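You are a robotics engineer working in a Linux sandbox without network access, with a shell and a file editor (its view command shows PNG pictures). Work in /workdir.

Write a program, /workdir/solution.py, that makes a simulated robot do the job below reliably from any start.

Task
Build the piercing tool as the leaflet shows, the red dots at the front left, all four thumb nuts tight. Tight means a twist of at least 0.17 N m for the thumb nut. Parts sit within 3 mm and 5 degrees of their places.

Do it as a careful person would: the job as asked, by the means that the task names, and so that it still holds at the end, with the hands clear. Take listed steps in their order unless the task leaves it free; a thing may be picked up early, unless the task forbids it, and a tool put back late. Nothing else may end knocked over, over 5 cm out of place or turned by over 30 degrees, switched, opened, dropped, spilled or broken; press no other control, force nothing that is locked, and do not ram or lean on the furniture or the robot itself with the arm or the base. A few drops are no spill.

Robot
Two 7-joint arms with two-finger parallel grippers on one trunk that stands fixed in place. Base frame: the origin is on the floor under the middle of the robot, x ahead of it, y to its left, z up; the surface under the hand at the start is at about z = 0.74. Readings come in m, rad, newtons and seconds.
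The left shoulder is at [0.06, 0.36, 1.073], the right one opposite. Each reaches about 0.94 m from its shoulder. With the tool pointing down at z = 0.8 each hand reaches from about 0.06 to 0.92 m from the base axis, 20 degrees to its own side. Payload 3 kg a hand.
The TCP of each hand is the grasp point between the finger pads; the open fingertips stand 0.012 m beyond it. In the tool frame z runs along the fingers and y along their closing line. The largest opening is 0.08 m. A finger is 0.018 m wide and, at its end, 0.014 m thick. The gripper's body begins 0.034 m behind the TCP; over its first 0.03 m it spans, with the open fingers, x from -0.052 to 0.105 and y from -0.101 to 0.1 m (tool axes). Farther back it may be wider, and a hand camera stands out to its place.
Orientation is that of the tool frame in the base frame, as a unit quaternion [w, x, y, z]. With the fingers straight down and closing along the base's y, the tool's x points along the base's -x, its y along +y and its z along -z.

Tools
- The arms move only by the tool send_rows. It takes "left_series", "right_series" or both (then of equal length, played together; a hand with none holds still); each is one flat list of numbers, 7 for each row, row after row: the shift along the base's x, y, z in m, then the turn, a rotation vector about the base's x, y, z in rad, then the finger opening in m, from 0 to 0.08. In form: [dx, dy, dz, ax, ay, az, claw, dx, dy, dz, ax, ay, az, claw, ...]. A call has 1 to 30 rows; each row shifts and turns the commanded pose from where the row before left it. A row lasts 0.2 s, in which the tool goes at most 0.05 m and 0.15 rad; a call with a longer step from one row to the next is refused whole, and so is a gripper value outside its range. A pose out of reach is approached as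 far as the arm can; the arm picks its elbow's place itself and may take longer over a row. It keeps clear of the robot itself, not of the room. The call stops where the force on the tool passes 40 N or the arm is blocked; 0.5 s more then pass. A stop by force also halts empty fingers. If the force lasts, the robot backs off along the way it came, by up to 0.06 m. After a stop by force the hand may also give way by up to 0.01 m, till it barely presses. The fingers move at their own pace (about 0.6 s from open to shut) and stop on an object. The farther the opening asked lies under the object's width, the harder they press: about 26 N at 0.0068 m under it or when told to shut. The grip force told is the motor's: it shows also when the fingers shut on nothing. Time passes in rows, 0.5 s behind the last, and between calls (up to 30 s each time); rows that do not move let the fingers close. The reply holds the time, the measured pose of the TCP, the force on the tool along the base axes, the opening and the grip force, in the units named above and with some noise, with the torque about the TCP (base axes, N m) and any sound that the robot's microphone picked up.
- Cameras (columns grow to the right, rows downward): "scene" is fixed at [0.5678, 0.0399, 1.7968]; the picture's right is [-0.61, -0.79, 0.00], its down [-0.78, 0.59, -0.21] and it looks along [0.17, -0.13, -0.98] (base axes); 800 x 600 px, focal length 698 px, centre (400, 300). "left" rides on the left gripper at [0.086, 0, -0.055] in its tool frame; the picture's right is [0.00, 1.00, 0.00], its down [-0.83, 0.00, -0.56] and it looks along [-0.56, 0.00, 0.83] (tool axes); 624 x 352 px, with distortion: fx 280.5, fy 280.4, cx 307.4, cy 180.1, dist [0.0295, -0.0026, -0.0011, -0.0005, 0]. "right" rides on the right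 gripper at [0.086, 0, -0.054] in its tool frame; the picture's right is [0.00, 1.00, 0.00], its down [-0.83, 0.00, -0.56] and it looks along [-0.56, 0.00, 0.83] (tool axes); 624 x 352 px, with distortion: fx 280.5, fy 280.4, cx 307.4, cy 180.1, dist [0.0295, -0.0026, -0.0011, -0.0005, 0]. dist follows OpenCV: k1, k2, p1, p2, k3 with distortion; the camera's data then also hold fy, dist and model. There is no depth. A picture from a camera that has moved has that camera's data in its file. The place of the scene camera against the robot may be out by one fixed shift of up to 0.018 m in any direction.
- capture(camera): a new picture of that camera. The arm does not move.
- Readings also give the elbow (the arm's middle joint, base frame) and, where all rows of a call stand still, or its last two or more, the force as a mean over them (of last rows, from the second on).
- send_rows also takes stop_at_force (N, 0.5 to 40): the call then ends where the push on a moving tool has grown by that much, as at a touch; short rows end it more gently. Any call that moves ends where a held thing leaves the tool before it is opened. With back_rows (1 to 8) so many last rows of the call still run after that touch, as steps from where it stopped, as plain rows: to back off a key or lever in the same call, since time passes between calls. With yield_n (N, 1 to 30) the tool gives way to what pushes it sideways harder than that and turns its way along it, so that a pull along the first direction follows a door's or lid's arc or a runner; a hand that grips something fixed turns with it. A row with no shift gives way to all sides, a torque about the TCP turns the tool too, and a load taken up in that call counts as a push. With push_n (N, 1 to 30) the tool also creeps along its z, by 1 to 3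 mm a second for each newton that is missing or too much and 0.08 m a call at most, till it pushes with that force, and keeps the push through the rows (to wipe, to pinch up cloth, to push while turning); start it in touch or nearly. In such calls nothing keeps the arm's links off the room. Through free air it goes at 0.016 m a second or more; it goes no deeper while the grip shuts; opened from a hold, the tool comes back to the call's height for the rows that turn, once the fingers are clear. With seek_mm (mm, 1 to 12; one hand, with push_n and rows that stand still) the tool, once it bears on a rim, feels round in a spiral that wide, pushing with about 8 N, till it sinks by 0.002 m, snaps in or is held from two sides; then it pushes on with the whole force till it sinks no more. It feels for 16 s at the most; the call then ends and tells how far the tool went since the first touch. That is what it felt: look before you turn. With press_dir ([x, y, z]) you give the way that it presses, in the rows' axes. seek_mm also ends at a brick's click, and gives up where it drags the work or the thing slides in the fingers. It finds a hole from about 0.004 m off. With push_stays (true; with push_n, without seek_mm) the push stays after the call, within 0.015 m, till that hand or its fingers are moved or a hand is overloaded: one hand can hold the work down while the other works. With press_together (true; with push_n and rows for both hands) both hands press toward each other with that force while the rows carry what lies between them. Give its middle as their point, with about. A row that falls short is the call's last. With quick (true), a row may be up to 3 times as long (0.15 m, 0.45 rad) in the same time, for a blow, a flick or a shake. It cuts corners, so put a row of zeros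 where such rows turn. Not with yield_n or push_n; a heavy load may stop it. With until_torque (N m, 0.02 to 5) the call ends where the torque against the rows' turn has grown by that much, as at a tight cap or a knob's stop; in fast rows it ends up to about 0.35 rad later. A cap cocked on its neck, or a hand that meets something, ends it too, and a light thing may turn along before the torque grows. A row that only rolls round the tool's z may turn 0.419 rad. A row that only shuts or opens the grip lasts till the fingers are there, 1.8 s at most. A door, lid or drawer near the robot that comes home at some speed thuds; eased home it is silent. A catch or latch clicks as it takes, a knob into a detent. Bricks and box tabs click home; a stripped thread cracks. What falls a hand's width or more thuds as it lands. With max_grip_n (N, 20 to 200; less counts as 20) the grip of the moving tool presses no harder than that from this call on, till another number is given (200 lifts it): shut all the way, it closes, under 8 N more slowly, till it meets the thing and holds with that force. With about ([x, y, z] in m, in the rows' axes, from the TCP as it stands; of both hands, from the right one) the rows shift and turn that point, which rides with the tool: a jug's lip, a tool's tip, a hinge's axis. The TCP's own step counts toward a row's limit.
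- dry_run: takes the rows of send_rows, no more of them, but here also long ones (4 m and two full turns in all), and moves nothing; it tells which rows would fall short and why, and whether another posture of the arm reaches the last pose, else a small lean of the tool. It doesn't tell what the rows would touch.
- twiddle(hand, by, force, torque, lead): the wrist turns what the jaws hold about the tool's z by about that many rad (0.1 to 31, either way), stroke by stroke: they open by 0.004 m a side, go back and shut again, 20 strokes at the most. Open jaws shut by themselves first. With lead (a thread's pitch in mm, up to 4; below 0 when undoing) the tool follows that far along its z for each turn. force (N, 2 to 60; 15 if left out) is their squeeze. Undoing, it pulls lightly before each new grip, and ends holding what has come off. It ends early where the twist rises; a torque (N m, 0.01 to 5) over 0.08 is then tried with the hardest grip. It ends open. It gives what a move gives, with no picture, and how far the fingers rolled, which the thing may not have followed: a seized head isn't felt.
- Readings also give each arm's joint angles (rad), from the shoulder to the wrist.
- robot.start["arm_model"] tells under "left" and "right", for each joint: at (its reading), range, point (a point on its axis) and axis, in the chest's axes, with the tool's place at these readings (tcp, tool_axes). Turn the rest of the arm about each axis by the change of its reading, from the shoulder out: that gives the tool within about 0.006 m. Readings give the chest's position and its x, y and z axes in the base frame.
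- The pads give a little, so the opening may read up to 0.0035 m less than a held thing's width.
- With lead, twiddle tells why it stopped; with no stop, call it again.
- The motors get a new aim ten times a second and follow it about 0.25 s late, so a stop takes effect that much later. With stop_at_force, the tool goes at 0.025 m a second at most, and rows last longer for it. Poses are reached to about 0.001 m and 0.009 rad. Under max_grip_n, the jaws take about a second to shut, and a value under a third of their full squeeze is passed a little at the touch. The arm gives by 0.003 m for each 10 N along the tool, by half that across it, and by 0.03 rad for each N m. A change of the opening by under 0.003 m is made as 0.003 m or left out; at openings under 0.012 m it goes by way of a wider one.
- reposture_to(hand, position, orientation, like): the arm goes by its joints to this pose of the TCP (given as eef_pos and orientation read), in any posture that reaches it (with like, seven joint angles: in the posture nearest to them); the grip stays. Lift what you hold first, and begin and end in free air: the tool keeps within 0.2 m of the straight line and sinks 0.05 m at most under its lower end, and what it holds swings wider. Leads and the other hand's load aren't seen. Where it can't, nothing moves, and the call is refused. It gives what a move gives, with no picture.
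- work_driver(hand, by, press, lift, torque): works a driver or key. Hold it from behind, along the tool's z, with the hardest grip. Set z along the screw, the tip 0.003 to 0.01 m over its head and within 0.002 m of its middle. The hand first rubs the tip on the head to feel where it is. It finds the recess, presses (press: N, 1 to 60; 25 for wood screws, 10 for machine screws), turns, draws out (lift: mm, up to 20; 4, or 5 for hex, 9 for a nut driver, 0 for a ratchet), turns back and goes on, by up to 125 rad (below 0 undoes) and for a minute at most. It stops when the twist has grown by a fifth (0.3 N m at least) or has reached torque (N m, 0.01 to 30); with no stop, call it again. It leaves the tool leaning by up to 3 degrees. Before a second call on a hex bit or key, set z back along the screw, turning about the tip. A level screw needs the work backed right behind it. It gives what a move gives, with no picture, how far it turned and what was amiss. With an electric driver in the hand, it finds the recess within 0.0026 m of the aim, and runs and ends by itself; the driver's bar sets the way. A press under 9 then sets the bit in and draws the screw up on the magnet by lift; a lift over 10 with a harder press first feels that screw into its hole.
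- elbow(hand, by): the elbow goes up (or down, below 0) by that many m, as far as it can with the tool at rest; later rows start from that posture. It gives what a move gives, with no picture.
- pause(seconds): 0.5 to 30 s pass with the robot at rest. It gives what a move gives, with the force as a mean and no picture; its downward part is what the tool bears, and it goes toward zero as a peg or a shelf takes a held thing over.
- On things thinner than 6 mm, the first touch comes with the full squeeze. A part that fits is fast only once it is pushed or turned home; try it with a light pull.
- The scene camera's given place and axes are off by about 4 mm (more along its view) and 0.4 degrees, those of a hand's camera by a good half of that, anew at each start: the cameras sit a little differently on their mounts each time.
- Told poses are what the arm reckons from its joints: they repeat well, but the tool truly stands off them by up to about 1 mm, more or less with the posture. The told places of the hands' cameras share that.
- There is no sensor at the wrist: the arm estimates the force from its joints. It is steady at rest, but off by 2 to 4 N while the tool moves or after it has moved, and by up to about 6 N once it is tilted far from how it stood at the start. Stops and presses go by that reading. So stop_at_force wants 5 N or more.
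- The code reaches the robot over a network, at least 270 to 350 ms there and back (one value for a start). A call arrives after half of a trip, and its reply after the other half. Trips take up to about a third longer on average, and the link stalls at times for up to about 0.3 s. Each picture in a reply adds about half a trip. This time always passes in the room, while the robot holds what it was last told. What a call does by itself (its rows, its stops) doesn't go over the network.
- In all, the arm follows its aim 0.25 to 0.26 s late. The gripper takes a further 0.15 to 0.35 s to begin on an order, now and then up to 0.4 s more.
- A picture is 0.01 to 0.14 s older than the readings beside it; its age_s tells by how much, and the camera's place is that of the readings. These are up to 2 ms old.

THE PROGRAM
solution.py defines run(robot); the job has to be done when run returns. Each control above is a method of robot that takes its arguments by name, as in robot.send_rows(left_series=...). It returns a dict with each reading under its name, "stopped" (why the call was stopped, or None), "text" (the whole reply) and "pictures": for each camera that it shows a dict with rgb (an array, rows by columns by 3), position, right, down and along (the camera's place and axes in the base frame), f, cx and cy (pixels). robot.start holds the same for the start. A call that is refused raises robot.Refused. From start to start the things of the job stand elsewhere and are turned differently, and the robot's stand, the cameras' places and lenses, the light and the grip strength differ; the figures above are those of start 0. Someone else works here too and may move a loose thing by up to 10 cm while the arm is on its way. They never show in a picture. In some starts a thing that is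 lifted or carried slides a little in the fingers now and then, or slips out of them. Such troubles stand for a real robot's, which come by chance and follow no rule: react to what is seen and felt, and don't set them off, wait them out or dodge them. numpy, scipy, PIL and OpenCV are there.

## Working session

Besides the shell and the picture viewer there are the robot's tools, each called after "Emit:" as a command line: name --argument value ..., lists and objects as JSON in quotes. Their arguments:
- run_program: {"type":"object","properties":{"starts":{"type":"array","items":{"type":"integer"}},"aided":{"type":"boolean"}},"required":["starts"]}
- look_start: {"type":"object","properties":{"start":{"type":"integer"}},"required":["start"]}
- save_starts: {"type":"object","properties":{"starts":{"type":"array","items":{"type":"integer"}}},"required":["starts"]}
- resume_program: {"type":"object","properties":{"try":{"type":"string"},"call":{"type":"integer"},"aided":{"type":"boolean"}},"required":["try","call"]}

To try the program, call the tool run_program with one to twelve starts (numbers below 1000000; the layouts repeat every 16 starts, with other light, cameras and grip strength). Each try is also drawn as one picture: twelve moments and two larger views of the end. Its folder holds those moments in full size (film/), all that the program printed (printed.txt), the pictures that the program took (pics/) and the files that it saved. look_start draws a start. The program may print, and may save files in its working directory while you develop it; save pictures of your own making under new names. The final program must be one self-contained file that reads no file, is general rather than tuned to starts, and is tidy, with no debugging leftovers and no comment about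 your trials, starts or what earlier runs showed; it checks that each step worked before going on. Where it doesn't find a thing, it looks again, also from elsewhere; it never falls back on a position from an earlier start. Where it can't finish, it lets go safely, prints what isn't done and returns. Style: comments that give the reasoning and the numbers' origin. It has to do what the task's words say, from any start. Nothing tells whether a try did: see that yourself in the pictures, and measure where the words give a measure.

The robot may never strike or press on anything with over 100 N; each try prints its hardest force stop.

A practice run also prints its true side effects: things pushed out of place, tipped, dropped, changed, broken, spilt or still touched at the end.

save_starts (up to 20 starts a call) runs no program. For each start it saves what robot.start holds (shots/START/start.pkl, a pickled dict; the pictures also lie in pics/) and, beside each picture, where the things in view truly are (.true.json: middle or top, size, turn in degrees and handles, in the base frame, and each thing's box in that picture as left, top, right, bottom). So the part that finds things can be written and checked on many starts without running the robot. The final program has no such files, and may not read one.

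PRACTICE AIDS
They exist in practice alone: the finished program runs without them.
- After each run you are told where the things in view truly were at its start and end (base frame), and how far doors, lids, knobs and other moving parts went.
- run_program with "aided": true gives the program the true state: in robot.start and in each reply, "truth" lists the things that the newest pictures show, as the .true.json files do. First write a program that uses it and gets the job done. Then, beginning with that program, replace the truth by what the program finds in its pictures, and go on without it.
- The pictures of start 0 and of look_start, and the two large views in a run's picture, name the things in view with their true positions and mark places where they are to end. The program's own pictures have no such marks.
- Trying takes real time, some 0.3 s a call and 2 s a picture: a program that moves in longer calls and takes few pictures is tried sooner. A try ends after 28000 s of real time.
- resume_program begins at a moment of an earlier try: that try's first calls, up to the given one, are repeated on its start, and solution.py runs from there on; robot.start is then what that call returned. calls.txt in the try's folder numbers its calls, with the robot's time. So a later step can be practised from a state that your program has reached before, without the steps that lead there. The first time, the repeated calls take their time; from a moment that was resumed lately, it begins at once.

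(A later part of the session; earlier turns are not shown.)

```bash
cd /workdir && cat src/60_handling.py src/65_righting.py
```

```text
# ---------------------------------------------------------------- handling

def grip_axes_over(point, yaw, tilt):
    """The tool pose whose lowest fingertip corner is level with a point, the TCP above it."""
    drop = 12 * np.cos(tilt) + 9 * abs(np.sin(tilt))
    return frame(point + UP * drop, tool_axes(yaw, tilt))


# How far above a part's underside the fingertips end. What lies lower has to stay free to go
# into its hole; on a spring, the palm has to stay above the pillars (112 mm).
TIP_HEIGHT = {DIE_PLATE: 2.5, STRIPPER: 2, HOLDER: 2.5, BACKING: 6, SPACER: 2.5, NUT: 3,
              SPRING: 46, **dict.fromkeys(BUTTONS, 11), **dict.fromkeys(PUNCHES, 45.5)}
SLACK = 10.0  # how much wider than a part the fingers open beside it
# Spreads for a fit along the level, closing and upright axes of a grip. The pads centre and square
# a part, and the table set its height. It can slide down, and a plate can also swivel.
IN_HAND = np.array([1, 0.15, 0.3, 0.005, 0.02, 0.005])
SUNK = np.array([1e-3, 1e-3, 5, 1e-5, 1e-5, 1e-5])
SWIVELLED = np.array([4, 0.15, 4, 0.005, 0.15, 0.005])


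class Handler(Bench):
    """Taking parts up and putting them down."""

    ROOM = 22.0  # kept free round a part for a finger, with a margin

    def __init__(self, robot):
        super().__init__(robot)
        self.reserved = []  # where things are to go, so that nothing is put down there
        self.barred = []  # where the present load could not be put down

    def arms_for(self, part):
        """The arms, first the one on the side where the part's kind is laid out."""
        on_left = part.shape.round and part.shape is not NUT
        return [self.left, self.right] if on_left else [self.right, self.left]

    def free_spots(self, part, arm, keep_off=()):
        """Places within easy reach and with room for the fingers all round, nearest first."""
        to_parts = floor_plan([other for other in self.parts if other is not part])
        to_area = floor_plan([*self.reserved, *self.barred, *keep_off])
        spots = area_grid(10, TABLE).reshape(-1, 3)
        # An upright hand reaches 800 mm from its shoulder; the table begins at x = 540.
        spots = spots[(norm((spots - arm.shoulder)[:, :2]) < 765)
                      & (spots[:, 1] > AREA_LOW[1] + 90) & (spots[:, 1] < AREA_HIGH[1] - 90)]
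        body = rod(part.shape.height + 10, 0, 0) if part.tumbled else part.shape.solids[0]
        rim, options = outline(body, 0, 8)[0], []
        for spin in [0] if part.shape.round else np.arange(-90, 91, 30) * DEG:
            yaw = heading(part.pose[:3, 0]) + spin
            points = spots[:, None] + carry(flat(0, 0, 0, yaw), rim)
            room = np.minimum(to_parts(points), to_area(points) - 4).min(1)
            cost = norm(spots - part.middle) + 60 * abs(spin) + 8 * (36 - room).clip(0)
            good = (room > self.ROOM + 2) & (points[..., 0].min(1) > 575)
            options += [(c, spot, yaw) for c, spot in zip(cost[good], spots[good])]
        chosen = []
        for _, spot, yaw in sorted(options, key=lambda option: option[0]):
            if all(norm(spot - other) > 25 for other, other_yaw in chosen if other_yaw == yaw):
                chosen.append((spot, yaw))
                yield flat(*spot, yaw)

    def room_down_to(self, arm, tool, part, span, least):
        """The narrowest gap on a hand's way down to a part, or 0 if that is not over the least."""
        gaps = []
        for height in range(0, 120, 15):  # the finished tool is 134 mm high
            gaps.append(self.clearance(arm, shifted(tool, UP * height), span + SLACK, [part]))
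            if gaps[-1] <= least:
                return 0
        return min(gaps)

    def best_hold(self, arm, part, pose, tilt, offset, yaws):
        """The best of the yaws for holding a part that is at a pose, as (merit, tool pose)."""
        shape = part.shape
        point = carry(pose, (offset, 0, TIP_HEIGHT[shape]))
        best = -np.inf, None
        for yaw in yaws:
            tool = grip_axes_over(point, yaw, tilt)
            spare = min(arm.spare_reach(tool), arm.spare_reach(shifted(tool, 60 * UP)))
            ease = min(spare, 30) / 15 - arm.posture(tool)[2] / 3
            if spare > 7 and ease + 8 > best[0]:
                gap = self.room_down_to(arm, tool, part, shape.width, max(0.7, best[0] - ease))
                if gap:
                    best = ease + min(gap, 8), tool
        return best

    def plan(self, arm, part, start, goal, upright_yaw=None):
        """(merit, tool pose for taking, tool pose for placing) for moving a part, or None.

        Tilting the hand, or gripping a plate off its middle, adds reach. With upright_yaw the
        hand has to end upright and at that yaw.
        """
        shape, plans = part.shape, []
        tilts = [0, 12, 20, 28, 35] if shape.round else [0, 8, 14, 20]
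        holds = [(0, 0)] if shape.round else list(itertools.product((0, 6, 12), (0, np.pi)))
        for tilt in np.array(tilts if upright_yaw is None else [0]) * DEG:
            for offset, end in holds:
                cost = 8 * tilt + 0.15 * offset
                if plans and max(plan[0] for plan in plans) > 20 - cost:
                    continue
                ends = []
                for pose in (start, goal):
                    yaws = ALL_ROUND if shape.round else [heading(pose[:3, 0]) + end]
                    if pose is goal and upright_yaw is not None:
                        yaws = [upright_yaw]
                    ends.append(self.best_hold(arm, part, pose, tilt, offset * np.cos(end), yaws))
                    if ends[-1][1] is None:
                        break
                else:
                    plans.append((ends[0][0] + ends[1][0] - cost, ends[0][1], ends[1][1]))
        return max(plans, key=lambda plan: plan[0], default=None)

    def over(self, arm, tool, least):
        """The lowest pose over another down to which the fingers are free to open and shut."""
        for height in range(130, least, -5):
            if self.clearance(arm, shifted(tool, UP * (height - 5)), (20, 80)) < 5:
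                return shifted(tool, UP * height)
        return shifted(tool, UP * least)

    def close_views(self, arm, point, tool, height, spins=(90, -90, 180)):
        """Views of a point: first from over a tool pose, then from as many sides as can be."""
        yaw = arm.posture(tool)[1]
        sides = [grip_axes_over(point, yaw + spin * DEG, 0) for spin in spins]
        for pose in (self.over(arm, pose, height) for pose in [tool, *sides]):
            if arm.spare_reach(pose) > 3:
                self.travel(arm, pose, opening=80)
                yield arm.look()

    def inspect(self, arm, part, tool, height, roughly):
        """Correct a part's place from over a pose, or from other sides if it is hidden there."""
        views = []
        for view in self.close_views(arm, part.middle, tool, height):
            views.append(view)
            if self.relocate(part, views, roughly):
                return
        raise Setback(f"the {part.name} does not show where it should be")

    def grasp(self, arm, part, tool):
        """Look at a part from close by, and shut the fingers on it."""
        before, span = part.pose, part.span(tool)
        self.inspect(arm, part, tool, 50 if part.tumbled else 30, roughly=part.tumbled)
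        if part.shape.round and np.sin(part.tilt) < 0.1:
            tool = shifted(tool, part.pose[:3, 3] - before[:3, 3])
        else:
            tool = part.pose @ inverse(before) @ tool
        if norm(turn_vector(arm.aim[:3, :3].T @ tool[:3, :3])) > 0.3:
            self.travel(arm, self.over(arm, tool, 30))
        arm.set_fingers(span + SLACK)
        if arm.move(shifted(tool, UP * 25), tool, step=4, stop_at_force=10):
            raise Setback(f"the fingers met something on the way to the {part.name}")
        arm.settle(tool, within=0.7)
        arm.set_fingers(0)
        if not arm.holds(span):
            raise Setback(f"the fingers shut to {arm.width:.0f} mm on the {part.name}")

    def take(self, arm, part, tool):
        self.grasp(arm, part, tool)
        grip = inverse(arm.pose) @ part.pose
        held = carry(grip, UP * (part.shape.height / 2 if part.tumbled else TIP_HEIGHT[part.shape]))
        arm.load, arm.origin = part, part.pose
        arm.grip = shifted(grip, (0, -held[1], 0))  # the pads have centred it
        if arm.rise(15, step=5) or not arm.loaded:
            raise Setback(f"the {part.name} did not come up")

    def measure_grip(self, arm, view):
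        """See how the load sits in the fingers; returns how far it has slid down."""
        part, far = arm.load, (12, 8, 5, 3, 2, 1.5)
        part.pose, closing = arm.pose @ arm.grip, arm.pose[:3, 1]
        was_up, expected = part.pose[:3, :3] @ arm.origin[2, :3], part.pose
        axes = np.column_stack([np.cross(closing, was_up), closing, was_up])
        if part.shape.round:
            # One view cannot tell a small part's sinking from a shift, so it takes a clear case.
            others = [other for other in self.parts if other is not part]
            sunk, deep = (Part(part.shape, shifted(part.pose, UP * by)) for by in (0, -5))
            for trial in (sunk, deep):
                fit([trial], [view], others, SUNK, reaches=far if trial is sunk else far[2:])
            seen = [np.dot(support(trial, [view], others), (1, 0.5)) for trial in (sunk, deep)]
            if seen[1] > seen[0] + 0.25:
                sunk = deep
            if sunk.middle[2] < part.middle[2] - 1.5:
                part.pose = sunk.pose
            fit([part], [view], self.parts, IN_HAND, axes, reaches=(4, 3, 2, 1.5))
        else:
            fit([part], [view], self.parts, SWIVELLED, axes, reaches=far)
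        if support(part, [view], self.parts)[0] > 0.15:
            arm.grip = inverse(arm.pose) @ part.pose
        if not arm.loaded:
            raise Setback(f"the {part.name} has slipped out")
        return (expected - arm.pose @ arm.grip)[2, 3]

    @staticmethod
    def tool_for(arm, place, tool):
        """The tool pose, near the given one, that brings the load onto a place."""
        spin = heading((inverse(place) @ tool @ arm.grip)[:3, 0]) if arm.load.shape.round else 0
        return place @ flat(0, 0, 0, spin) @ inverse(arm.grip)

    def homes(self, part):
        """A punch's hole in the stand, which is a safer place for it than on its tip."""
        first = {other.shape: other.pose for other in self.first_places}
        return [stand.pose @ inverse(first[STAND]) @ first[part.shape] for stand in self.loose(STAND)
                if first and part.shape in PUNCHES and not self.barred]

    def put_down(self, arm, place, tool):
        part, there = arm.load, Part(arm.load.shape, place)
        base = there.bed[2, 3]
        depth = 0 if base < TABLE + 1 else TABLE + STAND.height - base
        self.barred.append(there)  # unless it proves to be free
        self.travel(arm, shifted(self.tool_for(arm, place, tool), UP * (depth + 12)))
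        self.measure_grip(arm, arm.look())
        tool = self.tool_for(arm, place, tool)
        arm.move(shifted(tool, UP * (depth + 5)), shifted(tool, UP * -1.5), step=2, stop_at_force=6)
        # If it stops short in a second place as well, it just hangs lower than it seemed to.
        if arm.pose[2, 3] - tool[2, 3] > 6 and len(self.barred) == 1:
            raise Setback(f"something is in the way where the {part.name} was to be put down")
        self.barred.clear()
        part.pose = arm.pose @ arm.grip
        part.settle(part.tilt, base)
        self.release(arm)
        above = tool if depth else grip_axes_over(part.middle, arm.posture(arm.aim)[1], 0)
        self.inspect(arm, part, above, 40, roughly=True)

    @staticmethod
    def release(arm):
        arm.set_fingers(arm.width + SLACK)
        arm.load = None
        arm.rise(25)

    def fits(self, arm, part, tool, span):
        """Whether an arm gets to a pose, with room to open the fingers that hold a part."""
        return (min(arm.spare_reach(tool), arm.spare_reach(shifted(tool, 60 * UP))) > 7
                and self.room_down_to(arm, tool, part, span, 1.5) > 0)

    def let_go(self, arm):
        """Empty a hand without dropping anything, and lift it clear."""
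        arm.aim, part = arm.pose, arm.load
        if part:
            part.pose = arm.pose @ arm.grip
        if part and arm.loaded:
            arm.rise(max(15, 900 - arm.aim[2, 3]), step=4, stop_at_force=20)
            # It goes down the same way up as it was taken, which is known to clear the table.
            rest = inverse(Part(part.shape, arm.origin).bed) @ arm.origin
            homes = self.homes(part) if rest[2, 2] > 0.9 else []
            for spot in itertools.chain(homes, self.free_spots(part, arm)):
                for spin in ALL_ROUND[::3] if part.shape.round else [0]:
                    place = spot @ flat(0, 0, 0, spin) @ rest
                    if self.fits(arm, part, tool := place @ inverse(arm.grip), arm.width):
                        return self.put_down(arm, place, tool)
            raise Setback(f"there is no room to put the {part.name} down")
        if part:
            arm.load = None
            self.note_lost(part)
            self.barred.clear()
        arm.set_fingers(arm.width + SLACK)
        arm.rise(max(0, 900 - arm.aim[2, 3]))


# ---------------------------------------------------------------- setting fallen parts up

class Way(NamedTuple):
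    """A way to take a fallen part and put it down. The poses refer to the part's bed."""
    taking: np.ndarray  # of the tool
    placing: np.ndarray  # of the tool
    place: np.ndarray  # of the part
    span: float  # between the pads


def headroom(tool):
    """How far the hand is above z = 0, where its roughly known body counts 2 mm less."""
    fingertips = carry(tool, [(-9, 0, 12), (9, 0, 12)])
    return min(fingertips[:, 2].min(), carry(tool, HAND_CORNERS)[:, 2].min() - 2)


def ways_up(shape, tilt):
    """Ways, best first, to turn a lying part up by swinging the hand about its closing line.

    Close to the table the hand has only some 80 degrees of swing. So a squat part may be let go
    askew, by up to 0.4 of the angle at which it would tip over. An upturned one takes two swings.
    """
    lying, goal = shape.resting(tilt, 0), 0
    tipping = np.arctan2(2 * shape.solids[-1, 3], shape.height)
    if tilt > 135 * DEG:
        goal, tipping = 90 * DEG, 25 * DEG  # for a nut on its rim, which is 10 mm wide
    places = [(share, shape.resting(goal + share * tipping, 0))
              for share in ([0] if shape in PUNCHES else [0, 0.2, 0.4])]
    axis = carry(lying, np.outer(np.arange(2 * shape.solids[0, 2] - shape.top, shape.top), UP))
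    ways = []
    for yaw, lean in itertools.product((0, np.pi), np.arange(12, 55, 4) * DEG):
        options = []
        for x, z in itertools.product(range(-8, 34, 2), (1.5, 3, 6, 10)):
            taking = grip_axes_over(np.array([x, 0, z]), yaw, lean * np.cos(yaw))
            # So many mm of the body's axis lie between the pads.
            pinched = (abs(carry(inverse(taking), axis) - 3 * UP) < 9).all(1).sum()
            for share, place in places if pinched > 4 else ():
                placing = place @ inverse(lying) @ taking
                if (room := min(headroom(taking), headroom(placing))) > 1.2:
                    steepest = max(lean, np.arccos(-placing[2, 2]))
                    merit = min(pinched, 10) / 2 + min(room, 4) - 4 * share - 6 * steepest
                    options.append((merit, Way(taking, placing, place, shape.width)))
        ways += sorted(options, key=lambda option: -option[0])[:1]
    return [way for _, way in sorted(ways, key=lambda option: -option[0])]


def ways_aside(shape, tilt):
    """Ways to move a lying part as it lies: gripped across, or by its ends beside an obstacle."""
    lying, ways = shape.resting(tilt, 0), []
    body = carry(lying, shape.solids[0, :3])
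    holds = [(yaw, (body[0], 0)) for yaw in (0, 180)]
    if abs(np.cos(tilt)) < 0.2:
        holds += [(yaw, (0, y)) for y in (0, -5, 5) for yaw in (90, -90)]
    for lean, (yaw, point) in itertools.product((0, 15, 28, -15), holds):
        tool = grip_axes_over(np.append(point, max(2, body[2] - 7)), yaw * DEG, lean * DEG)
        ways.append(Way(tool, tool, lying, Part(shape, lying).span(tool)))
    return ways


class Righter(Handler):
    """A round part that slips out of the fingers mostly falls over."""

    def takings(self, part, bed, ways):
        """(arm, way, bed) for each of the ways that is open while a part lies on a bed.

        The bed may be turned round, since either end of a spacer or spring will do for its top.
        """
        upturned, two_ended = part.tilt > 135 * DEG, part.shape in (SPACER, SPRING)
        spins = ALL_ROUND[::3] if upturned else (0, np.pi) if two_ended else (0,)
        for arm, way, spin in itertools.product(self.arms_for(part), ways, spins):
            if self.fits(arm, part, bed @ flat(0, 0, 0, spin) @ way.taking, way.span):
                yield arm, way, bed @ flat(0, 0, 0, spin)

    def new_beds(self, part, arm, keep_off):
        """Free beds, first those across the arm: the wrist bends most freely to the side."""
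        for spot in itertools.islice(self.free_spots(part, arm, keep_off), 40):
            bearing = heading(spot[:3, 3] - arm.shoulder)
            for angle in (105, -105, 80, -80, 130, -130, 55, -55, 155, -155):
                yield flat(*spot[:3, 3], bearing + angle * DEG)

    def move_fallen(self, part, ways, beds_for):
        """Take a fallen part in one of the ways to one of an arm's beds; False if no hand can."""
        for arm, way, old in self.takings(part, part.bed, ways):
            if not arm.can_work_at(old @ way.taking):
                continue
            beds = (bed for bed in beds_for(arm)
                    if self.fits(arm, part, bed @ way.placing, way.span))
            for new in itertools.islice(beds, 6):
                if arm.can_work_at(old @ way.taking, new @ way.placing):
                    part.pose = old @ part.shape.resting(part.tilt, 0)
                    self.take(arm, part, old @ way.taking)
                    self.put_down(arm, new @ way.place, new @ way.placing)
                    self.park(arm)
                    arm.relax()
                    return True
        return False

    def set_up(self, part, keep_off):
        """Turn a fallen part up, or else lay it where there is room for that."""
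        def in_stand(_):
            return [home @ flat(0, 0, 0, spin)
                    for home in self.homes(part) for spin in ALL_ROUND[::2]]

        def on_table(arm):
            return self.new_beds(part, arm, keep_off)

        def with_room(arm):
            return (bed for bed in on_table(arm) if any(self.takings(part, bed, up[:3])))

        up = ways_up(part.shape, part.tilt)
        return (self.move_fallen(part, up, in_stand) or self.move_fallen(part, up, on_table)
                or self.move_fallen(part, ways_aside(part.shape, part.tilt), with_room))

    def check_ends(self, button):
        """See which way up a button stands; False if it cannot be seen from enough sides."""
        arm = min(self.arms_for(button), key=lambda arm: arm.distance(button))
        tool = grip_axes_over(button.middle, -np.pi, 0)
        views = list(self.close_views(arm, button.middle, tool, 20, range(45, 360, 45)))
        if len(views) < 3:
            return False
        if not self.relocate(button, views):
            raise Setback(f"the {button.name} does not show where it should be")
        upturned = chamfer_is_up(button, views, [p for p in self.parts if p is not button])
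        button.settle(np.pi * upturned, button.bed[2, 3])
        if not upturned:
            self.strays.remove(button)
        return True
```

```bash
cd /workdir && cat src/70_arranging.py
```

```text
# ---------------------------------------------------------------- bringing things within reach

def pillar_feet(pose):
    return carry(pose, [(x, 0, 0) for x in PILLARS])


def ghosts(shape, poses):
    return [Part(shape, pose) for pose in poses]


def slide(pose, by):
    """The poses that a thing passes when it is pulled straight along the table."""
    return [shifted(pose, by * share) for share in np.linspace(0, 1, int(norm(by) / 10) + 2)]


def trail(pose, pillar, by):
    """The poses that the bolster passes when one pillar is pulled. Friction makes it swing
    about a point 165 mm from that pillar (as measured), and that point trails behind."""
    x = PILLARS[pillar]
    foot, pivot = carry(pose, [(x, 0, 0), (x - 165 * np.sign(x), 0, 0)])
    poses = []
    for at in np.linspace(foot, foot + by, 10):
        outward = unit(at - pivot)
        pivot = at - 165 * outward
        poses.append(flat(*at - abs(x) * outward, heading(x * outward)))
    return poses


def walk(pose, site):
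    """The poses that the bolster passes when its pillars are pulled to a site by turns."""
    poses = [pose]
    for pillar in (0, 1, 0):
        poses += trail(poses[-1], pillar, (pillar_feet(site) - pillar_feet(poses[-1]))[pillar])
    return poses


def touching(point, yaw, tilt, x=9, y=0):
    """The tool pose that sets a spot of the shut fingertips, by default their edge, on a point."""
    return frame(point, tool_axes(yaw, tilt)) @ frame((x, y, -12))


class Arranger(Righter):
    """The bolster starts beyond the left hand's reach, and the die plate and the punches beyond
    the reach of an upright hand. They are drawn nearer, after their way has been cleared."""

    def __init__(self, robot):
        super().__init__(robot)
        self.site = None
        self.stand_drawn = False

    def movable(self):
        return [part for part in self.parts
                if part is not self.bolster and part.shape not in (STAND, *PUNCHES)]

    def in_the_way(self, area, parts):
        distance = floor_plan(area)
        return [part for part in parts if distance(part.skin[::3]).min() < self.ROOM]

    def set_aside(self, part, keep_off, suits=None):
        """Move a part to a free spot that suits; False if no hand can."""
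        if part.tumbled:
            return self.set_up(part, keep_off)
        spots = itertools.islice(self.free_spots(part, self.arms_for(part)[0], keep_off), 100)
        for spot in itertools.islice(filter(suits, spots) if suits else spots, 12):
            for arm in self.arms_for(part):
                if plan := self.plan(arm, part, part.pose, spot):
                    self.take(arm, part, plan[1])
                    self.put_down(arm, spot, plan[2])
                    return True
        return False

    def make_room(self, part, keep_off):
        """Move a part's nearest neighbour well away; a tall one hinders from farther off."""
        to_part = floor_plan([part])
        for other in sorted(self.movable(), key=lambda other: to_part(other.skin).min()):
            near = self.ROOM + 1.5 * other.shape.height
            if other is not part and to_part(other.skin).min() < near and self.set_aside(
                    other, keep_off, lambda spot: to_part(Part(other.shape, spot).skin).min() > near + 3):
                return True
        return False

    def free(self, part, keep_off=(), suits=None):
        """Get a part to a free spot, or else do something that helps towards that."""
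        if self.set_aside(part, keep_off, suits):
            return
        if not part.shape.round and self.right.distance(part) > 785:
            return self.bring_plate(part)
        cornered = self.in_the_way([self.bolster, *self.loose(STAND)], [part])
        if not ((not cornered and self.make_room(part, keep_off))
                or self.rake(part) or self.make_room(part, keep_off)):
            raise Setback(f"no hand can get at the {part.name}")

    def clear(self, area, parts):
        for _ in self.parts:
            blocking = self.in_the_way(area, parts)
            if not blocking:
                return
            self.free(max(blocking, key=lambda part: part.shape.height), area)
        raise Setback("the way cannot be cleared")

    def stand_pull(self):
        """How far to draw the stand: till its punches are 850 mm from the shoulder, which takes
        a tilt of 20 degrees, but well short of the 5 cm that it may end out of place."""
        farthest = max(map(self.left.distance, self.loose(*PUNCHES)), default=0)
        if self.stand_drawn or farthest < 864:
            return np.zeros(3)
        way = (self.left.shoulder - self.needed(STAND)[0].middle) * (1, 1, 0)
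        return unit(way) * min(farthest - 850, 38)

    def stand_way(self):
        return ghosts(STAND, slide(self.needed(STAND)[0].pose, self.stand_pull()))

    def handy(self, site, spare):
        """Whether both hands, held upright, get over both studs with so many mm to spare."""
        return all(arm.spare_reach(frame(stud, tool_axes(0))) > spare
                   for stud in carry(site, [(x, 0, 50) for x in STUDS])
                   for arm in (self.left, self.right))

    def choose_site(self):
        """A place for the bolster where both hands get over both studs, with little in the way."""
        pose, to_stand, options = self.bolster.pose, floor_plan(self.stand_way()), []
        for x, y in itertools.product(range(660, 741, 10), range(-40, 41, 10)):
            site = flat(x, y, TABLE, -np.pi / 2)
            if self.handy(site, 18):
                blocking = self.in_the_way(ghosts(BOLSTER, walk(pose, site)), self.movable())
                crowding = max(0, 45 - to_stand(Part(BOLSTER, site).skin).min())
                cost = sum(1 if part.shape.round else 3 for part in blocking) + crowding / 10
                options.append((cost + norm(site[:3, 3] - pose[:3, 3]) / 200, site))
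        return min(options, key=lambda option: option[0])[1]

    def pillar_hold(self, point, by):
        """An arm and a pose for gripping a pillar so that a pad, not friction, pushes it."""
        options = []
        for arm, tilt, side, askew in itertools.product(
                (self.right, self.left), (0, 10, 20, 28, 35), (-90, 90), range(-45, 46, 15)):
            tool = grip_axes_over(point, heading(by) + (side + askew) * DEG, tilt * DEG)
            spare = min(arm.spare_reach(shifted(tool, step)) for step in (0, by, 50 * UP))
            if spare > 7:
                # A nearly stretched arm is stiff, so its force comes with a jolt, and one that
                # pushes outward also bears down on the pillar.
                outward = max(0, unit(by) @ along(heading(point - arm.shoulder)))
                cost = tilt / 20 + (askew / 20) ** 2 + max(0, 50 - spare) / 20 + 4 * outward ** 2
                options.append((cost + (norm(arm.aim[:3, 3] - point) > 300) / 2, arm, tool))
        for _, arm, tool in sorted(options, key=lambda option: option[0]):
            if all(self.clearance(arm, shifted(tool, share * by), 36, ignore) > 3
                   for share, ignore in [(0, []), (0.5, [self.bolster]), (1, [self.bolster])]):
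                return arm, tool
        raise Setback("no hand can grip the bolster's pillar")

    def pull_pillar(self, pillar, by):
        bolster = self.bolster
        foot = pillar_feet(bolster.pose)[pillar]
        # With the fingertips 72 mm up the palm clears the pillar, and the bolster does not tip.
        arm, tool = self.pillar_hold(foot + 72 * UP, by)
        self.travel(arm, shifted(tool, 45 * UP), opening=80)
        self.check(arm, bolster)
        tool = shifted(tool, pillar_feet(bolster.pose)[pillar] - foot)
        if arm.move(tool, step=5, opening=36, stop_at_force=10):
            raise Setback("the fingers met something on the way to the pillar")
        arm.set_fingers(0)
        # The arm gives 0.55 mm for each newton; it takes 20 N to draw the bolster lengthwise
        # and 13 N to swing one end round.
        lengthwise = abs(unit(by) @ bolster.pose[:3, 0])
        arm.move(shifted(tool, by + unit(by) * 0.55 * (13 + 7 * lengthwise)), step=3)
        moved = (arm.pose[:3, 3] - tool[:3, 3]) * (1, 1, 0)
        arm.move(shifted(tool, moved), step=5)  # slacken, so that the hand does not spring on
        arm.set_fingers(36)
        arm.rise(45, step=10)
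        arm.set_fingers(80)
        bolster.pose = trail(bolster.pose, pillar, moved)[-1]
        self.check(arm, bolster, roughly=True)

    def bring_bolster(self):
        if self.site is None:
            self.site = self.choose_site()
            self.reserved = [Part(BOLSTER, self.site), *self.stand_way()]
        self.clear(ghosts(BOLSTER, walk(self.bolster.pose, self.site)), self.movable())
        for _ in range(10):
            misses = pillar_feet(self.site) - pillar_feet(self.bolster.pose)
            if norm(misses).max() < (21 if self.handy(self.bolster.pose, 14) else 8):
                return
            pillar = 0 if norm(misses[0]) > min(12, norm(misses[1])) else 1
            self.pull_pillar(pillar, misses[pillar] / np.ceil(norm(misses[pillar]) / 70))
        raise Setback("the bolster does not get to its site")

    def bring_stand(self):
        """Draw the stand by its middle punch, which does not turn it."""
        arm, stand, by = self.left, self.needed(STAND)[0], self.stand_pull()
        if not by.any():
            return
        self.clear(self.stand_way(), self.movable())
        punch = min(self.loose(*PUNCHES), key=lambda part: norm(part.middle - stand.middle))
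        # At the very end of the reach, only the pads' front corners take the punch.
        holds = (self.best_hold(arm, punch, shifted(punch.pose, short * (unit(by) - UP)),
                                tilt * DEG, 0, ALL_ROUND)[1]
                 for tilt, short in ((20, 0), (28, 0), (35, 0), (42, 0), (42, 4), (42, 8)))
        tool = next((tool for tool in holds if tool is not None), None)
        if tool is None:
            raise Setback("the punch stand is out of reach")
        self.grasp(arm, punch, tool)
        self.stand_drawn = True
        arm.move(shifted(arm.aim, by), step=3)
        arm.set_fingers(punch.shape.width + SLACK)
        arm.rise(30)
        arm.set_fingers(80)
        before, stand.pose = stand.pose, shifted(stand.pose, by)
        self.check(arm, stand, roughly=True)
        for punch in self.loose(*PUNCHES):
            punch.pose = stand.pose @ inverse(before) @ punch.pose

    def bring_plate(self, plate):
        """Draw a plate that is too far off to be gripped, by pressing the fingertips on it."""
        arm, options = self.right, []
        out = (plate.middle - arm.shoulder) * (1, 1, 0)
        others = [part for part in self.parts if part is not plate]
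        for bearing in np.arange(-6, 7) * DEG:
            by = 772 * along(heading(out) + bearing) - out
            blocking = self.in_the_way(ghosts(plate.shape, slide(plate.pose, by)), others)
            fixed = sum(part not in self.movable() for part in blocking)
            options.append((100 * fixed + len(blocking) + norm(by) / 60, by))
        by = min(options, key=lambda option: option[0])[1]
        self.clear(ghosts(plate.shape, slide(plate.pose, by)),
                   [part for part in self.movable() if arm.distance(part) < arm.distance(plate)])
        point = carry(plate.pose, UP * plate.shape.top)
        for tilt in (10, 20, 28, 35, 40):
            tool = touching(point, heading(out) + np.pi, tilt * DEG)
            if arm.spare_reach(shifted(tool, -3 * UP)) > 5:
                break
        self.drag(arm, plate, tool, by)

    def rake(self, part):
        """Draw a part out of a corner that is too tight for gripping it; False if no hand can."""
        others, skin = [other for other in self.parts if other is not part], part.skin
        flanks = skin[skin[:, 2] > skin[:, 2].min() + 2]
        top = skin[skin[:, 2] > skin[:, 2].max() - 0.3]
        if not part.shape.round:
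            top = carry(part.pose, [UP * part.shape.top])
        pulls = np.array([length * along(angle) for length in (30, 50) for angle in ALL_ROUND[::2]])
        # Towards free space, but not towards the table's edge or out of reach.
        ends = part.middle + pulls
        costs = (norm(pulls) / 4 - floor_plan(others)(ends).clip(max=part.shape.width / 2 + 25)
                 + (590 - ends[:, 0]).clip(0) + norm(ends - self.bolster.middle) / 20)
        ways = [way for way in np.linspace(0, pulls[costs.argsort()[:20]], 6, axis=1)
                if all(other.gap_to(flanks + step) > -1 for other in others for step in way[1:])]
        # Pressed near its rear rim, a standing part does not tip.
        rear = max(0, np.ptp(top[:, 0]) / 2 - 3) * (np.sin(part.tilt) < 0.1)
        for (tilt, x), share, way, y, arm, yaw in itertools.product(
                ((0, 0), (0, 6), (20, 9), (35, 9), (50, 9)), (1, 0.5) if rear else (0,), ways,
                (0, -9, 9), self.arms_for(part), ALL_ROUND[::3]):
            tool = touching(top.mean(0) - share * rear * unit(way[-1]), yaw, tilt * DEG, x, y)
            if (all(self.fits(arm, part, shifted(tool, step), span=-SLACK) for step in way)
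                    and arm.can_work_at(tool, shifted(tool, way[-1]))):
                self.drag(arm, part, tool, way[-1])
                return True
        return False

    def drag(self, arm, part, tool, by):
        """Press the shut fingertips on a part, which they touch at a pose, and draw it along."""
        before = part.middle
        self.inspect(arm, part, tool, 30, roughly=part.tumbled)
        tool = shifted(tool, part.middle - before)
        arm.set_fingers(0)
        self.travel(arm, shifted(tool, 6 * UP))
        arm.settle(shifted(tool, 5 * UP), within=1)
        arm.move(shifted(tool, -6 * UP), step=1, stop_at_force=6)
        # 2 mm beyond the touch make some 4 N, and rubber grips a part better than the table does.
        start = shifted(tool, UP * (arm.pose[2, 3] - tool[2, 3] - 2))
        arm.move(start)
        arm.move(shifted(start, by), step=3)
        arm.rise(20)
        part.pose = shifted(part.pose, by)
        self.inspect(arm, part, shifted(tool, by), 35, roughly=True)
```

```bash
cd /workdir && cat src/80_assembling.py; cat dev/t_common.py; cat dev/t_go.py; cat dev/t_drop.py; cat dev/mkstate.py; head -c 600 dev/t_state.py
```

```text
# ---------------------------------------------------------------- assembling

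class Seat(NamedTuple):
    """Where a part belongs, in the bolster's frame."""
    shape: Shape
    x: float
    z: float
    entry: float  # the height of its underside when it first meets its stud, pillar or hole
    rest: float = 0  # how far above its seat it stays until it is pressed or screwed home

    @property
    def name(self):
        side = "" if abs(self.x) < STUDS[1] else "left " if self.x < 0 else "right "
        level = "" if self.shape is not NUT else "lower " if self.z < 100 else "upper "
        return level + side + self.shape.name


# The leaflet's order. Each height is the sum of the parts below; the studs end at 70 and 128 and
# the pillars at 112. A button's fit is tight for the last 7 mm; a thread is 7.5 mm long.
SEATS = [
    Seat(DIE_PLATE, 0, 25, entry=70),
    *[Seat(button, x, 25, entry=39, rest=7) for button, x in zip(BUTTONS, STATIONS)],
    *[Seat(SPACER, x, 39, entry=70) for x in STUDS],
    Seat(STRIPPER, 0, 51, entry=70),
    *[Seat(NUT, x, 61, entry=70, rest=7.5) for x in STUDS],
    *[Seat(SPRING, x, 25, entry=112) for x in PILLARS],
    Seat(HOLDER, 0, 86, entry=112),
    *[Seat(punch, x, 56, entry=100) for punch, x in zip(PUNCHES, STATIONS)],
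    Seat(BACKING, 0, 100, entry=128),
    *[Seat(NUT, x, 119, entry=128, rest=7.5) for x in STUDS],
]
# The hand's told place is up to 1 mm off, so the tool may seem that far off the table.
NEARBY = np.array([5, 5, 0.7, 0.004, 0.004, 0.05])
SEATED = np.array([0.7, 0.7, 3, 0.02, 0.02, 0.01])
# Fingers on a lower nut clear the pillar while they close 33 degrees or more off the tool's axis.
STROKE = 110 * DEG
PITCH = 1.25  # M8
TIGHT = 0.18  # N m; the task asks for 0.17


@functools.cache
def built_up(count):
    """The bolster's shape with so many parts built in."""
    return built_up(count - 1).joined(*SEATS[count - 1][:3]) if count else BOLSTER


class Assembler(Arranger):
    """Building the tool up, part by part."""

    def place_of(self, seat):
        return self.bolster.pose @ flat(seat.x, 0, seat.z)

    def stroke_start(self, arm):
        """The yaw at which the hand begins a stroke on a nut."""
        return heading(self.bolster.pose[:3, 0]) + (arm is self.right) * np.pi + STROKE / 2

    def seating_plan(self, arm, part, start, seat):
        yaw = self.stroke_start(arm) if seat.shape is NUT else None
        return self.plan(arm, part, start, shifted(self.place_of(seat), UP * seat.rest), yaw)

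    def choose(self, seat):
        """An arm, a part for a seat, and the tool poses for taking it and for seating it."""
        for _ in range(10):
            parts = sorted(self.needed(seat.shape), key=lambda part: part.tilt)
            arms = self.arms_for(parts[0])
            if (seat.shape in BUTTONS and parts[0] in self.strays and np.sin(parts[0].tilt) < 0.1
                    and not self.check_ends(parts[0])):
                self.free(parts[0])
                continue
            for arm in arms:
                options = [(plan, part) for part in parts if not part.tumbled
                           and (plan := self.seating_plan(arm, part, part.pose, seat))]
                if options:
                    # What stands nearest to the tool goes first, before that grows taller.
                    (_, taking, seating), part = max(options, key=lambda option: (
                        option[0][0] - norm(option[1].middle - self.place_of(seat)[:3, 3]) / 20))
                    return arm, part, taking, seating
            # No one grip serves at both ends, so the part is put down on the way.
            self.free(parts[0], suits=lambda spot: any(
                self.seating_plan(arm, parts[0], spot, seat) for arm in arms))
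        raise Setback(f"no hand can bring the {seat.name} to its seat")

    def sight_tool(self, view):
        """The tool's pose as one view has it, or None if too little of it shows there."""
        seen = Part(self.bolster.shape, self.bolster.pose)
        others = [part for part in self.parts if part is not self.bolster]
        fit([seen], [view], others, NEARBY, reaches=(5, 3, 2, 1.5))
        if support(seen, [view], others)[0] < 0.45:
            return None
        self.bolster.pose = flat(*seen.pose[:2, 3], TABLE, heading(seen.pose[:3, 0]))
        return seen.pose

    def aim_load(self, arm, seat, tool):
        """Hold the load over its seat and look at both; returns the tool pose that seats it."""
        for aside in (55, 75) if seat.shape is HOLDER else (0, 55):  # it hides all under it
            hover = self.bolster.pose @ flat(seat.x, -aside, seat.entry + 9)
            self.travel(arm, self.tool_for(arm, hover, tool))
            view = arm.look()
            if self.measure_grip(arm, view) > 3.5 and aside:
                raise Setback(f"the {seat.name} has slid too far to be carried over the tool")
            if (pose := self.sight_tool(view)) is not None:
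                return self.tool_for(arm, pose @ flat(seat.x, 0, seat.z), tool)
        raise Setback("the tool is not where it was")

    @staticmethod
    def lower(arm, seat, tool):
        """Lower the load until it rests; True if that is as deep as it should be."""
        def height():
            return arm.pose[2, 3] - tool[2, 3] - seat.rest

        slack = 2 + PITCH * (seat.shape is NUT)  # a thread catches higher or lower, by its turn
        arm.move(shifted(tool, UP * (seat.entry - seat.z + 7)), step=12)
        arm.settle(shifted(tool, UP * (seat.entry - seat.z + 3)), within=0.6)
        for _ in range(2):
            arm.move(shifted(tool, UP * (seat.rest - 3)), step=2, stop_at_force=6)
            if height() < 1.2:
                break
            arm.seek()
            tool = shifted(tool, (arm.pose[:3, 3] - tool[:3, 3]) * (1, 1, 0))
            if height() < slack:
                break
        return height() < slack and arm.loaded

    def shows_on(self, seat, height, views):
        """Whether a part shows so high above its seat, to the 3 mm that the task allows."""
        place = shifted(self.place_of(seat), UP * height)
        trial = Part(seat.shape, place)
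        others = [Part(built_up(SEATS.index(seat)), self.bolster.pose)]
        fit([trial], views, others, SEATED)
        edges, paint = support(trial, views, others)
        # An empty seat bears out up to 0.4 of the part's edges, but not its colour as well.
        return edges > 0.3 and edges + paint / 2 > 0.6 and abs(trial.pose - place)[:3, 3].max() < 3

    def confirm(self, arm, seat, height):
        """Look for a part on its seat from where the hand is, and if need be from other sides."""
        top = carry(self.place_of(seat), UP * (height + seat.shape.height))
        across = grip_axes_over(top, heading(self.bolster.pose[:3, 1]), 0)
        views = itertools.chain([arm.look()], self.close_views(arm, top, across, 15, (50, -50)))
        return any(self.shows_on(seat, height, [view]) for view in views)

    def deliver(self, seat):
        """Bring a part onto its seat, let go and see that it sits there; returns the part."""
        self.clear([self.bolster], [part for part in self.movable()
                                    if self.bolster.gap_to(part.skin) < 2])  # fallen onto it
        arm, part, taking, tool = self.choose(seat)
        self.take(arm, part, taking)
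        for _ in range(3):
            tool = self.aim_load(arm, seat, tool)
            if self.lower(arm, seat, tool):
                break
            arm.move(shifted(tool, UP * (seat.entry - seat.z + 7)), step=3, stop_at_force=15)
        else:
            raise Setback(f"the {seat.name} does not go onto its seat")
        if seat.shape is NUT:
            arm.rise(-1)  # a push of 2 N starts the thread
            arm.ratchet(STROKE, NUT.width + 7)
        part.pose = shifted(self.place_of(seat), UP * seat.rest)
        self.release(arm)
        if not self.confirm(arm, seat, seat.rest):
            self.note_lost(part)
            raise Setback(f"the {seat.name} does not show on its seat")
        return part

    def seated_already(self, seat):
        """The part that has got onto a seat in spite of a setback, or None."""
        def shows_elsewhere(part):
            return (part in self.parts and norm(part.pose[:3, 3] - place) > 12
                    and support(part, self.overview, self.parts)[0])

        place = self.place_of(seat)[:3, 3]
        if not (self.shows_on(seat, seat.rest, self.overview)
                and self.confirm(self.nearest_arm(place), seat, seat.rest)):
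            return None
        return min((part for part in self.parts + self.missing if part.shape is seat.shape),
                   key=shows_elsewhere)

    def install(self, seat):
        part = self.seated_already(seat) or self.deliver(seat)
        (self.parts if part in self.parts else self.missing).remove(part)
        self.bolster.shape = built_up(SEATS.index(seat) + 1)

    def nearest_arm(self, point):
        return min((self.left, self.right), key=lambda arm: norm(arm.aim[:3, 3] - point))

    def press_home(self, seat):
        """Press a button in with the shut fingertips; the grip alone slides at under 20 N."""
        top = carry(self.place_of(seat), UP * seat.shape.height)
        arm = self.nearest_arm(top)
        # Palm and camera come below the pillars' tops; at 30 degrees both pass beside them.
        tool = grip_axes_over(top, self.stroke_start(arm) - STROKE / 2 + 30 * DEG, 0)
        for _ in range(2):
            self.travel(arm, shifted(tool, UP * 15), opening=0)
            arm.settle(shifted(tool, UP * 9), within=0.6)
            # The arm bends outward as it presses, which would jam the button: it gives way by
            # 0.4 mm for each newton that pushes it aside.
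            for _ in range(22):
                stopped = arm.move(shifted(arm.aim, 0.4 * arm.force * (1, 1, 0) - 2 * UP))
                height = arm.pose[2, 3] - tool[2, 3]
                if stopped or arm.force[2] > 30 or (height < 0.8 and arm.force[2] > 22):
                    break
            pressed = stopped or arm.force[2] > 15
            arm.move(frame(arm.pose[:3, 3], tool[:3, :3]), shifted(tool, UP * 20), step=5)
            if pressed and abs(height) < 1.3:
                return
        if not pressed or abs(height) > 2.3:
            raise Setback(f"the {seat.name} stands {height:.1f} mm off its seat")

    def tighten(self, seat):
        """Run a nut down in strokes. Its last ones slip, which gives all the twist that the
        fingers have (some 0.2 N m), and the wrist then has to feel the twist asked for."""
        point = carry(self.place_of(seat), UP * 8.3)  # the palm stays 3 mm above the pillars
        arm = self.nearest_arm(point)
        tool = grip_axes_over(point, self.stroke_start(arm), 0)
        self.travel(arm, shifted(tool, UP * 25), opening=NUT.width + SLACK)
        if arm.move(shifted(tool, UP * 6), step=4, stop_at_force=10):
            raise Setback(f"the fingers met something on the way to the {seat.name}")
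        sink = 2 * PITCH * STROKE / (2 * np.pi)  # in a pair of strokes
        for height in np.arange(seat.rest - 2 * sink, -8 * sink, -sink):
            arm.move(shifted(tool, UP * max(height, 0.5)))
            if arm.ratchet(STROKE, NUT.width + 7):
                raise Setback(f"the hand was stopped at the {seat.name}")
            if height < -sink and arm.feels_twist(TIGHT):
                arm.move(shifted(tool, UP * 0.5))
                arm.ratchet(STROKE, NUT.width + 7)
                arm.rise(25)
                if not self.confirm(arm, seat, 0):
                    raise Setback(f"the {seat.name} has stuck above its seat")
                return
        raise Setback(f"the {seat.name} does not get tight")

    def recover(self):
        for arm in (self.left, self.right):
            self.let_go(arm)
        for arm in (self.left, self.right):
            self.park(arm)
            arm.relax()

    def attempt(self, step, *arguments):
        """Do a step; after a setback, let go, look the table over anew and try again."""
        for again in range(12):
            try:
                if again:
                    self.recover()
                if again or not self.parts:
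                    self.survey()
                return step(*arguments)
            except Setback as setback:
                print(f"setback: {setback}")
        raise Setback("twelve attempts have failed")


def run(robot):
    job, to_do = Assembler(robot), list(SEATS)
    try:
        job.attempt(job.bring_bolster)
        job.attempt(job.bring_stand)
        for seat in SEATS:
            job.attempt(job.install, seat)
            if seat.shape in BUTTONS:
                job.attempt(job.press_home, seat)
            if seat.shape is NUT:
                job.attempt(job.tighten, seat)
            to_do.remove(seat)
            print(f"in place: {seat.name}")
    except Setback as setback:
        print(f"{setback}; not done: " + ", ".join(seat.name for seat in to_do))
    try:
        job.recover()
    except Setback as setback:
        print(f"while drawing back: {setback}")
import pickle, time
np.set_printoptions(precision=2,suppress=True,linewidth=200)
DEV=dict(n=0,job=None,t=time.time(),STATE=None)
SH={s.name:s for s in [BOLSTER,DIE_PLATE,STRIPPER,HOLDER,BACKING,*BUTTONS,*PUNCHES,SPACER,NUT,SPRING,STAND]}
def dev_built(job):
    n=len(job.bolster.shape.solids)-len(BOLSTER.solids); k=0
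    while n>0: n-=len(SEATS[k].shape.solids); k+=1
    return k
def dev_shape(k):
    sh=BOLSTER
    for s in SEATS[:k]: sh=sh.joined(s.shape,s.x,s.z)
    return sh
def dev_state(job):
    ix=job.parts.index
    return pickle.dumps(dict(parts=[(p.name,p.pose) for p in job.parts],missing=[(p.name,p.pose) for p in job.missing],built=dev_built(job),site=job.site,drawn=job.stand_drawn,
        arms=[(a.mount.error,ix(a.load) if a.load else None,a.grip,a.opening,a.origin) for a in (job.left,job.right)]))
def dev_load(job,state):
    d=pickle.loads(state)
    job.parts,job.missing=([Part(SH[n],T) for n,T in d[k]] for k in ('parts','missing'))
    job.bolster=[p for p in job.parts+job.missing if p.shape is BOLSTER][0]; job.bolster.shape=dev_shape(d['built'])
    job.site,job.stand_drawn=d['site'],d['drawn']
    if job.site is not None: job.reserved=[Part(BOLSTER,job.site)]
    for a,(m,l,g,o,*lv) in zip((job.left,job.right),d['arms']):
        a.origin=lv[0] if lv and np.shape(lv[0])==(4,4) else np.eye(4); a.start_joints=[0.152,0.031,0.108,2.224,-0.005,0.887,0.262] if a is job.left else [0.248,-0.145,0.094,2.197,0.016,1.091,0.333]; a.mount.error=m; a.load=None if l is None else job.parts[l]; a.grip=g; a.opening=o
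    return d['built']
def dev_install():
    f=open('trace.txt','w')
    def log(*a): print(*a,file=f,flush=True)
    DEV['log']=log
    init=Assembler.__init__
    def init2(self,robot): init(self,robot); DEV['job']=self
    Assembler.__init__=init2
    call=Link.call
    def call2(self,control,**a):
        if DEV['n']>DEV.get('max',1700): raise SystemExit('call limit')
        r=call(self,control,**a); DEV['n']+=1; DEV['last']=r; R=self.readings
        side='left' if ('left_series' in a or a.get('hand')=='left' or a.get('camera')=='left') else 'right'
        opts={k:v for k,v in a.items() if not k.endswith('series') and k not in('camera','hand')}
        rows=np.reshape(a.get(side+'_series',np.zeros(7)),(-1,7))
        extra={k:v for k,v in r.items() if k not in ('text','pictures','taken','time_s','truth') and not k.startswith(('stop','left_','right_','chest','left joints','right joints'))}
        log(DEV['n'],R['time_s'],control,side[0],len(rows),rows[:,:3].sum(0)*1000,round(rows[-1,6]*1000,1),opts or '','->',np.array(R[side+'_eef_pos'])*1000,'F',R[side+'_wrist_force'],'w',round(R[side+'_gripper_width']*1000,1),R[side+'_grip_force'],'J',np.round(R[side+'_joint angles'],1),(r.get('stopped') or '')[:110],extra or '')
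        s=r.get('stopped') or ''
        if s and not any(k in s for k in('as much as was asked','it sank','torque asked','held thing left')): print('STOP',DEV['n'],s[:110])
        return r
    Link.call=call2
    look=Arm.look
    def look2(self):
        v=look(self); r=DEV['last']; v.n=DEV['n']
        pickle.dump(dict(n=DEV['n'],side=self.side,pic=r['pictures'][self.side],truth=r.get('truth'),tool=self.pose,width=self.width,state=dev_state(DEV['job'])),open('look_%04d.pkl'%DEV['n'],'wb'))
        return v
    Arm.look=look2
    def wrap(name):
        fn=getattr(Assembler,name)
        def w(self,*a,**k):
            log('#',name,[getattr(x,'name',None) or getattr(x,'side','') for x in a],'real',round(time.time()-DEV['t']))
            if name in('install','bring_bolster','bring_stand','tighten','press_home'): open('state_%04d.pkl'%DEV['n'],'wb').write(dev_state(self))
            g=a[0].grip if name=='measure_grip' else None
            r=fn(self,*a,**k)
            if name=='measure_grip': log('#   grip change',a[0].grip[:3,3]-g[:3,3],turn_vector(a[0].grip[:3,:3]@g[:3,:3].T)/DEG)
            if name=='shows_on': log('#   seen',r)
            if name=='choose': log('#   chose',r[0].side,r[1].middle,'tilt',round(norm(r[0].posture(r[2])[0])/DEG))
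            return r
        setattr(Assembler,name,w)
    for n in 'survey take put_down measure_grip sight_tool shows_on choose install press_home tighten let_go bring_bolster bring_stand bring_plate pull_pillar free set_up move_fallen rake drag'.split(): wrap(n)
    sup=support
    def sup2(part,views,others=()):
        r=sup(part,views,others)
        if len(views)==1: log('#   support',part.name,np.round(r,2),part.pose[:3,3])
        return r
    globals()['support']=sup2
    sinit=Setback.__init__
    def s2(self,*a): sinit(self,*a); log('# SETBACK',*a)
    Setback.__init__=s2
dev_install()
def run(robot):
    job=Assembler(robot); k=dev_load(job,STATE); arm=job.left
    for p in job.loose(*BUTTONS):
      for tilt in (-22,0):
        for yaw in range(-180,180,60):
            tool=grip_axes_over(p.middle,yaw*DEG,tilt*DEG)
            pose=job.over(arm,tool,10)
            if arm.spare_reach(pose)>5 and arm.can_work_at(pose):
                try:
                    job.travel(arm,pose,opening=80); arm.look(); print(p.name[:5],tilt,yaw,round(pose[2,3]-tool[2,3]),DEV['n'],end=' | ')
                except Setback as e: print(e)
def run(robot):
    job=Assembler(robot); k=dev_load(job,STATE)
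    drops=[(SPACER,-80,-22),(SPACER,10,-46),(NUT,80,-22),(NUT,-20,-54),(NUT,30,38),(NUT,128,0)]
    for shape,x,y in drops:
        part=job.loose(shape)[0]; place=job.bolster.pose@flat(x,y,79)
        for arm in job.arms_for(part):
            if plan:=job.plan(arm,part,part.pose,place): break
        job.take(arm,part,plan[1]); job.travel(arm,plan[2]); part.pose=arm.pose@arm.grip
        job.release(arm); job.note_lost(part)
    print('dropped',DEV['n']); open('state_dropped.pkl','wb').write(dev_state(job))
    job.survey()
    for p in job.loose(SPACER,NUT): print(p.name,carry(inverse(job.bolster.pose),p.middle),round(p.tilt/DEG))
    try:
        for seat in SEATS[k:k+5]:
            job.attempt(job.install, seat)
            if seat.shape is NUT: job.attempt(job.tighten, seat)
            print('in place',seat.name,DEV['n'])
    except Setback as e: print(e)
    job.recover()
import sys,pickle
d=f'/workdir/runs/{sys.argv[1]}/'
st=pickle.load(open(d+'look_%04d.pkl'%int(sys.argv[2]),'rb'))['state'] if len(sys.argv)>2 else open(d+'state.pkl','rb').read()
open('/workdir/dev/t_state.py','w').write('STATE='+repr(st)+'\n')
L=open(d+'calls.txt').read().strip().split('\n'); print('calls',len(L),L[-1])
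STATE=b'\x80\x04\x95a\x11\x00\x00\x00\x00\x00\x00}\x94(\x8c\x05parts\x94]\x94(\x8c\x07bolster\x94\x8c\x16numpy._core.multiarray\x94\x8c\x0c_reconstruct\x94\x93\x94\x8c\x05numpy\x94\x8c\x07ndarray\x94\x93\x94K\x00\x85\x94C\x01b\x94\x87\x94R\x94(K\x01K\x04K\x04\x86\x94h\x07\x8c\x05dtype\x94\x93\x94\x8c\x02f8\x94\x89\x88\x87\x94R\x94(K\x03\x8c\x01<\x94NNNJ\xff\xff\xff\xffJ\xff\xff\xff\xffK\x00t\x94b\x89C\x80\xe1\x9b\x02e\x89.\x80?\x18vT\x89\xbe\xff\xef?a\x92\x8a\xa9\xdf\xfd\x92\xbe\xca\xc1]\xef\xad\xc8\x85@\x8doT\x89\xbe\xff\xef\xbf\xacC\x04e\x89.\x80?\xd2d\xbe\xf3\xcd|\xa6>Q\xd0\xfc]IKH\xc0-\x8f
```

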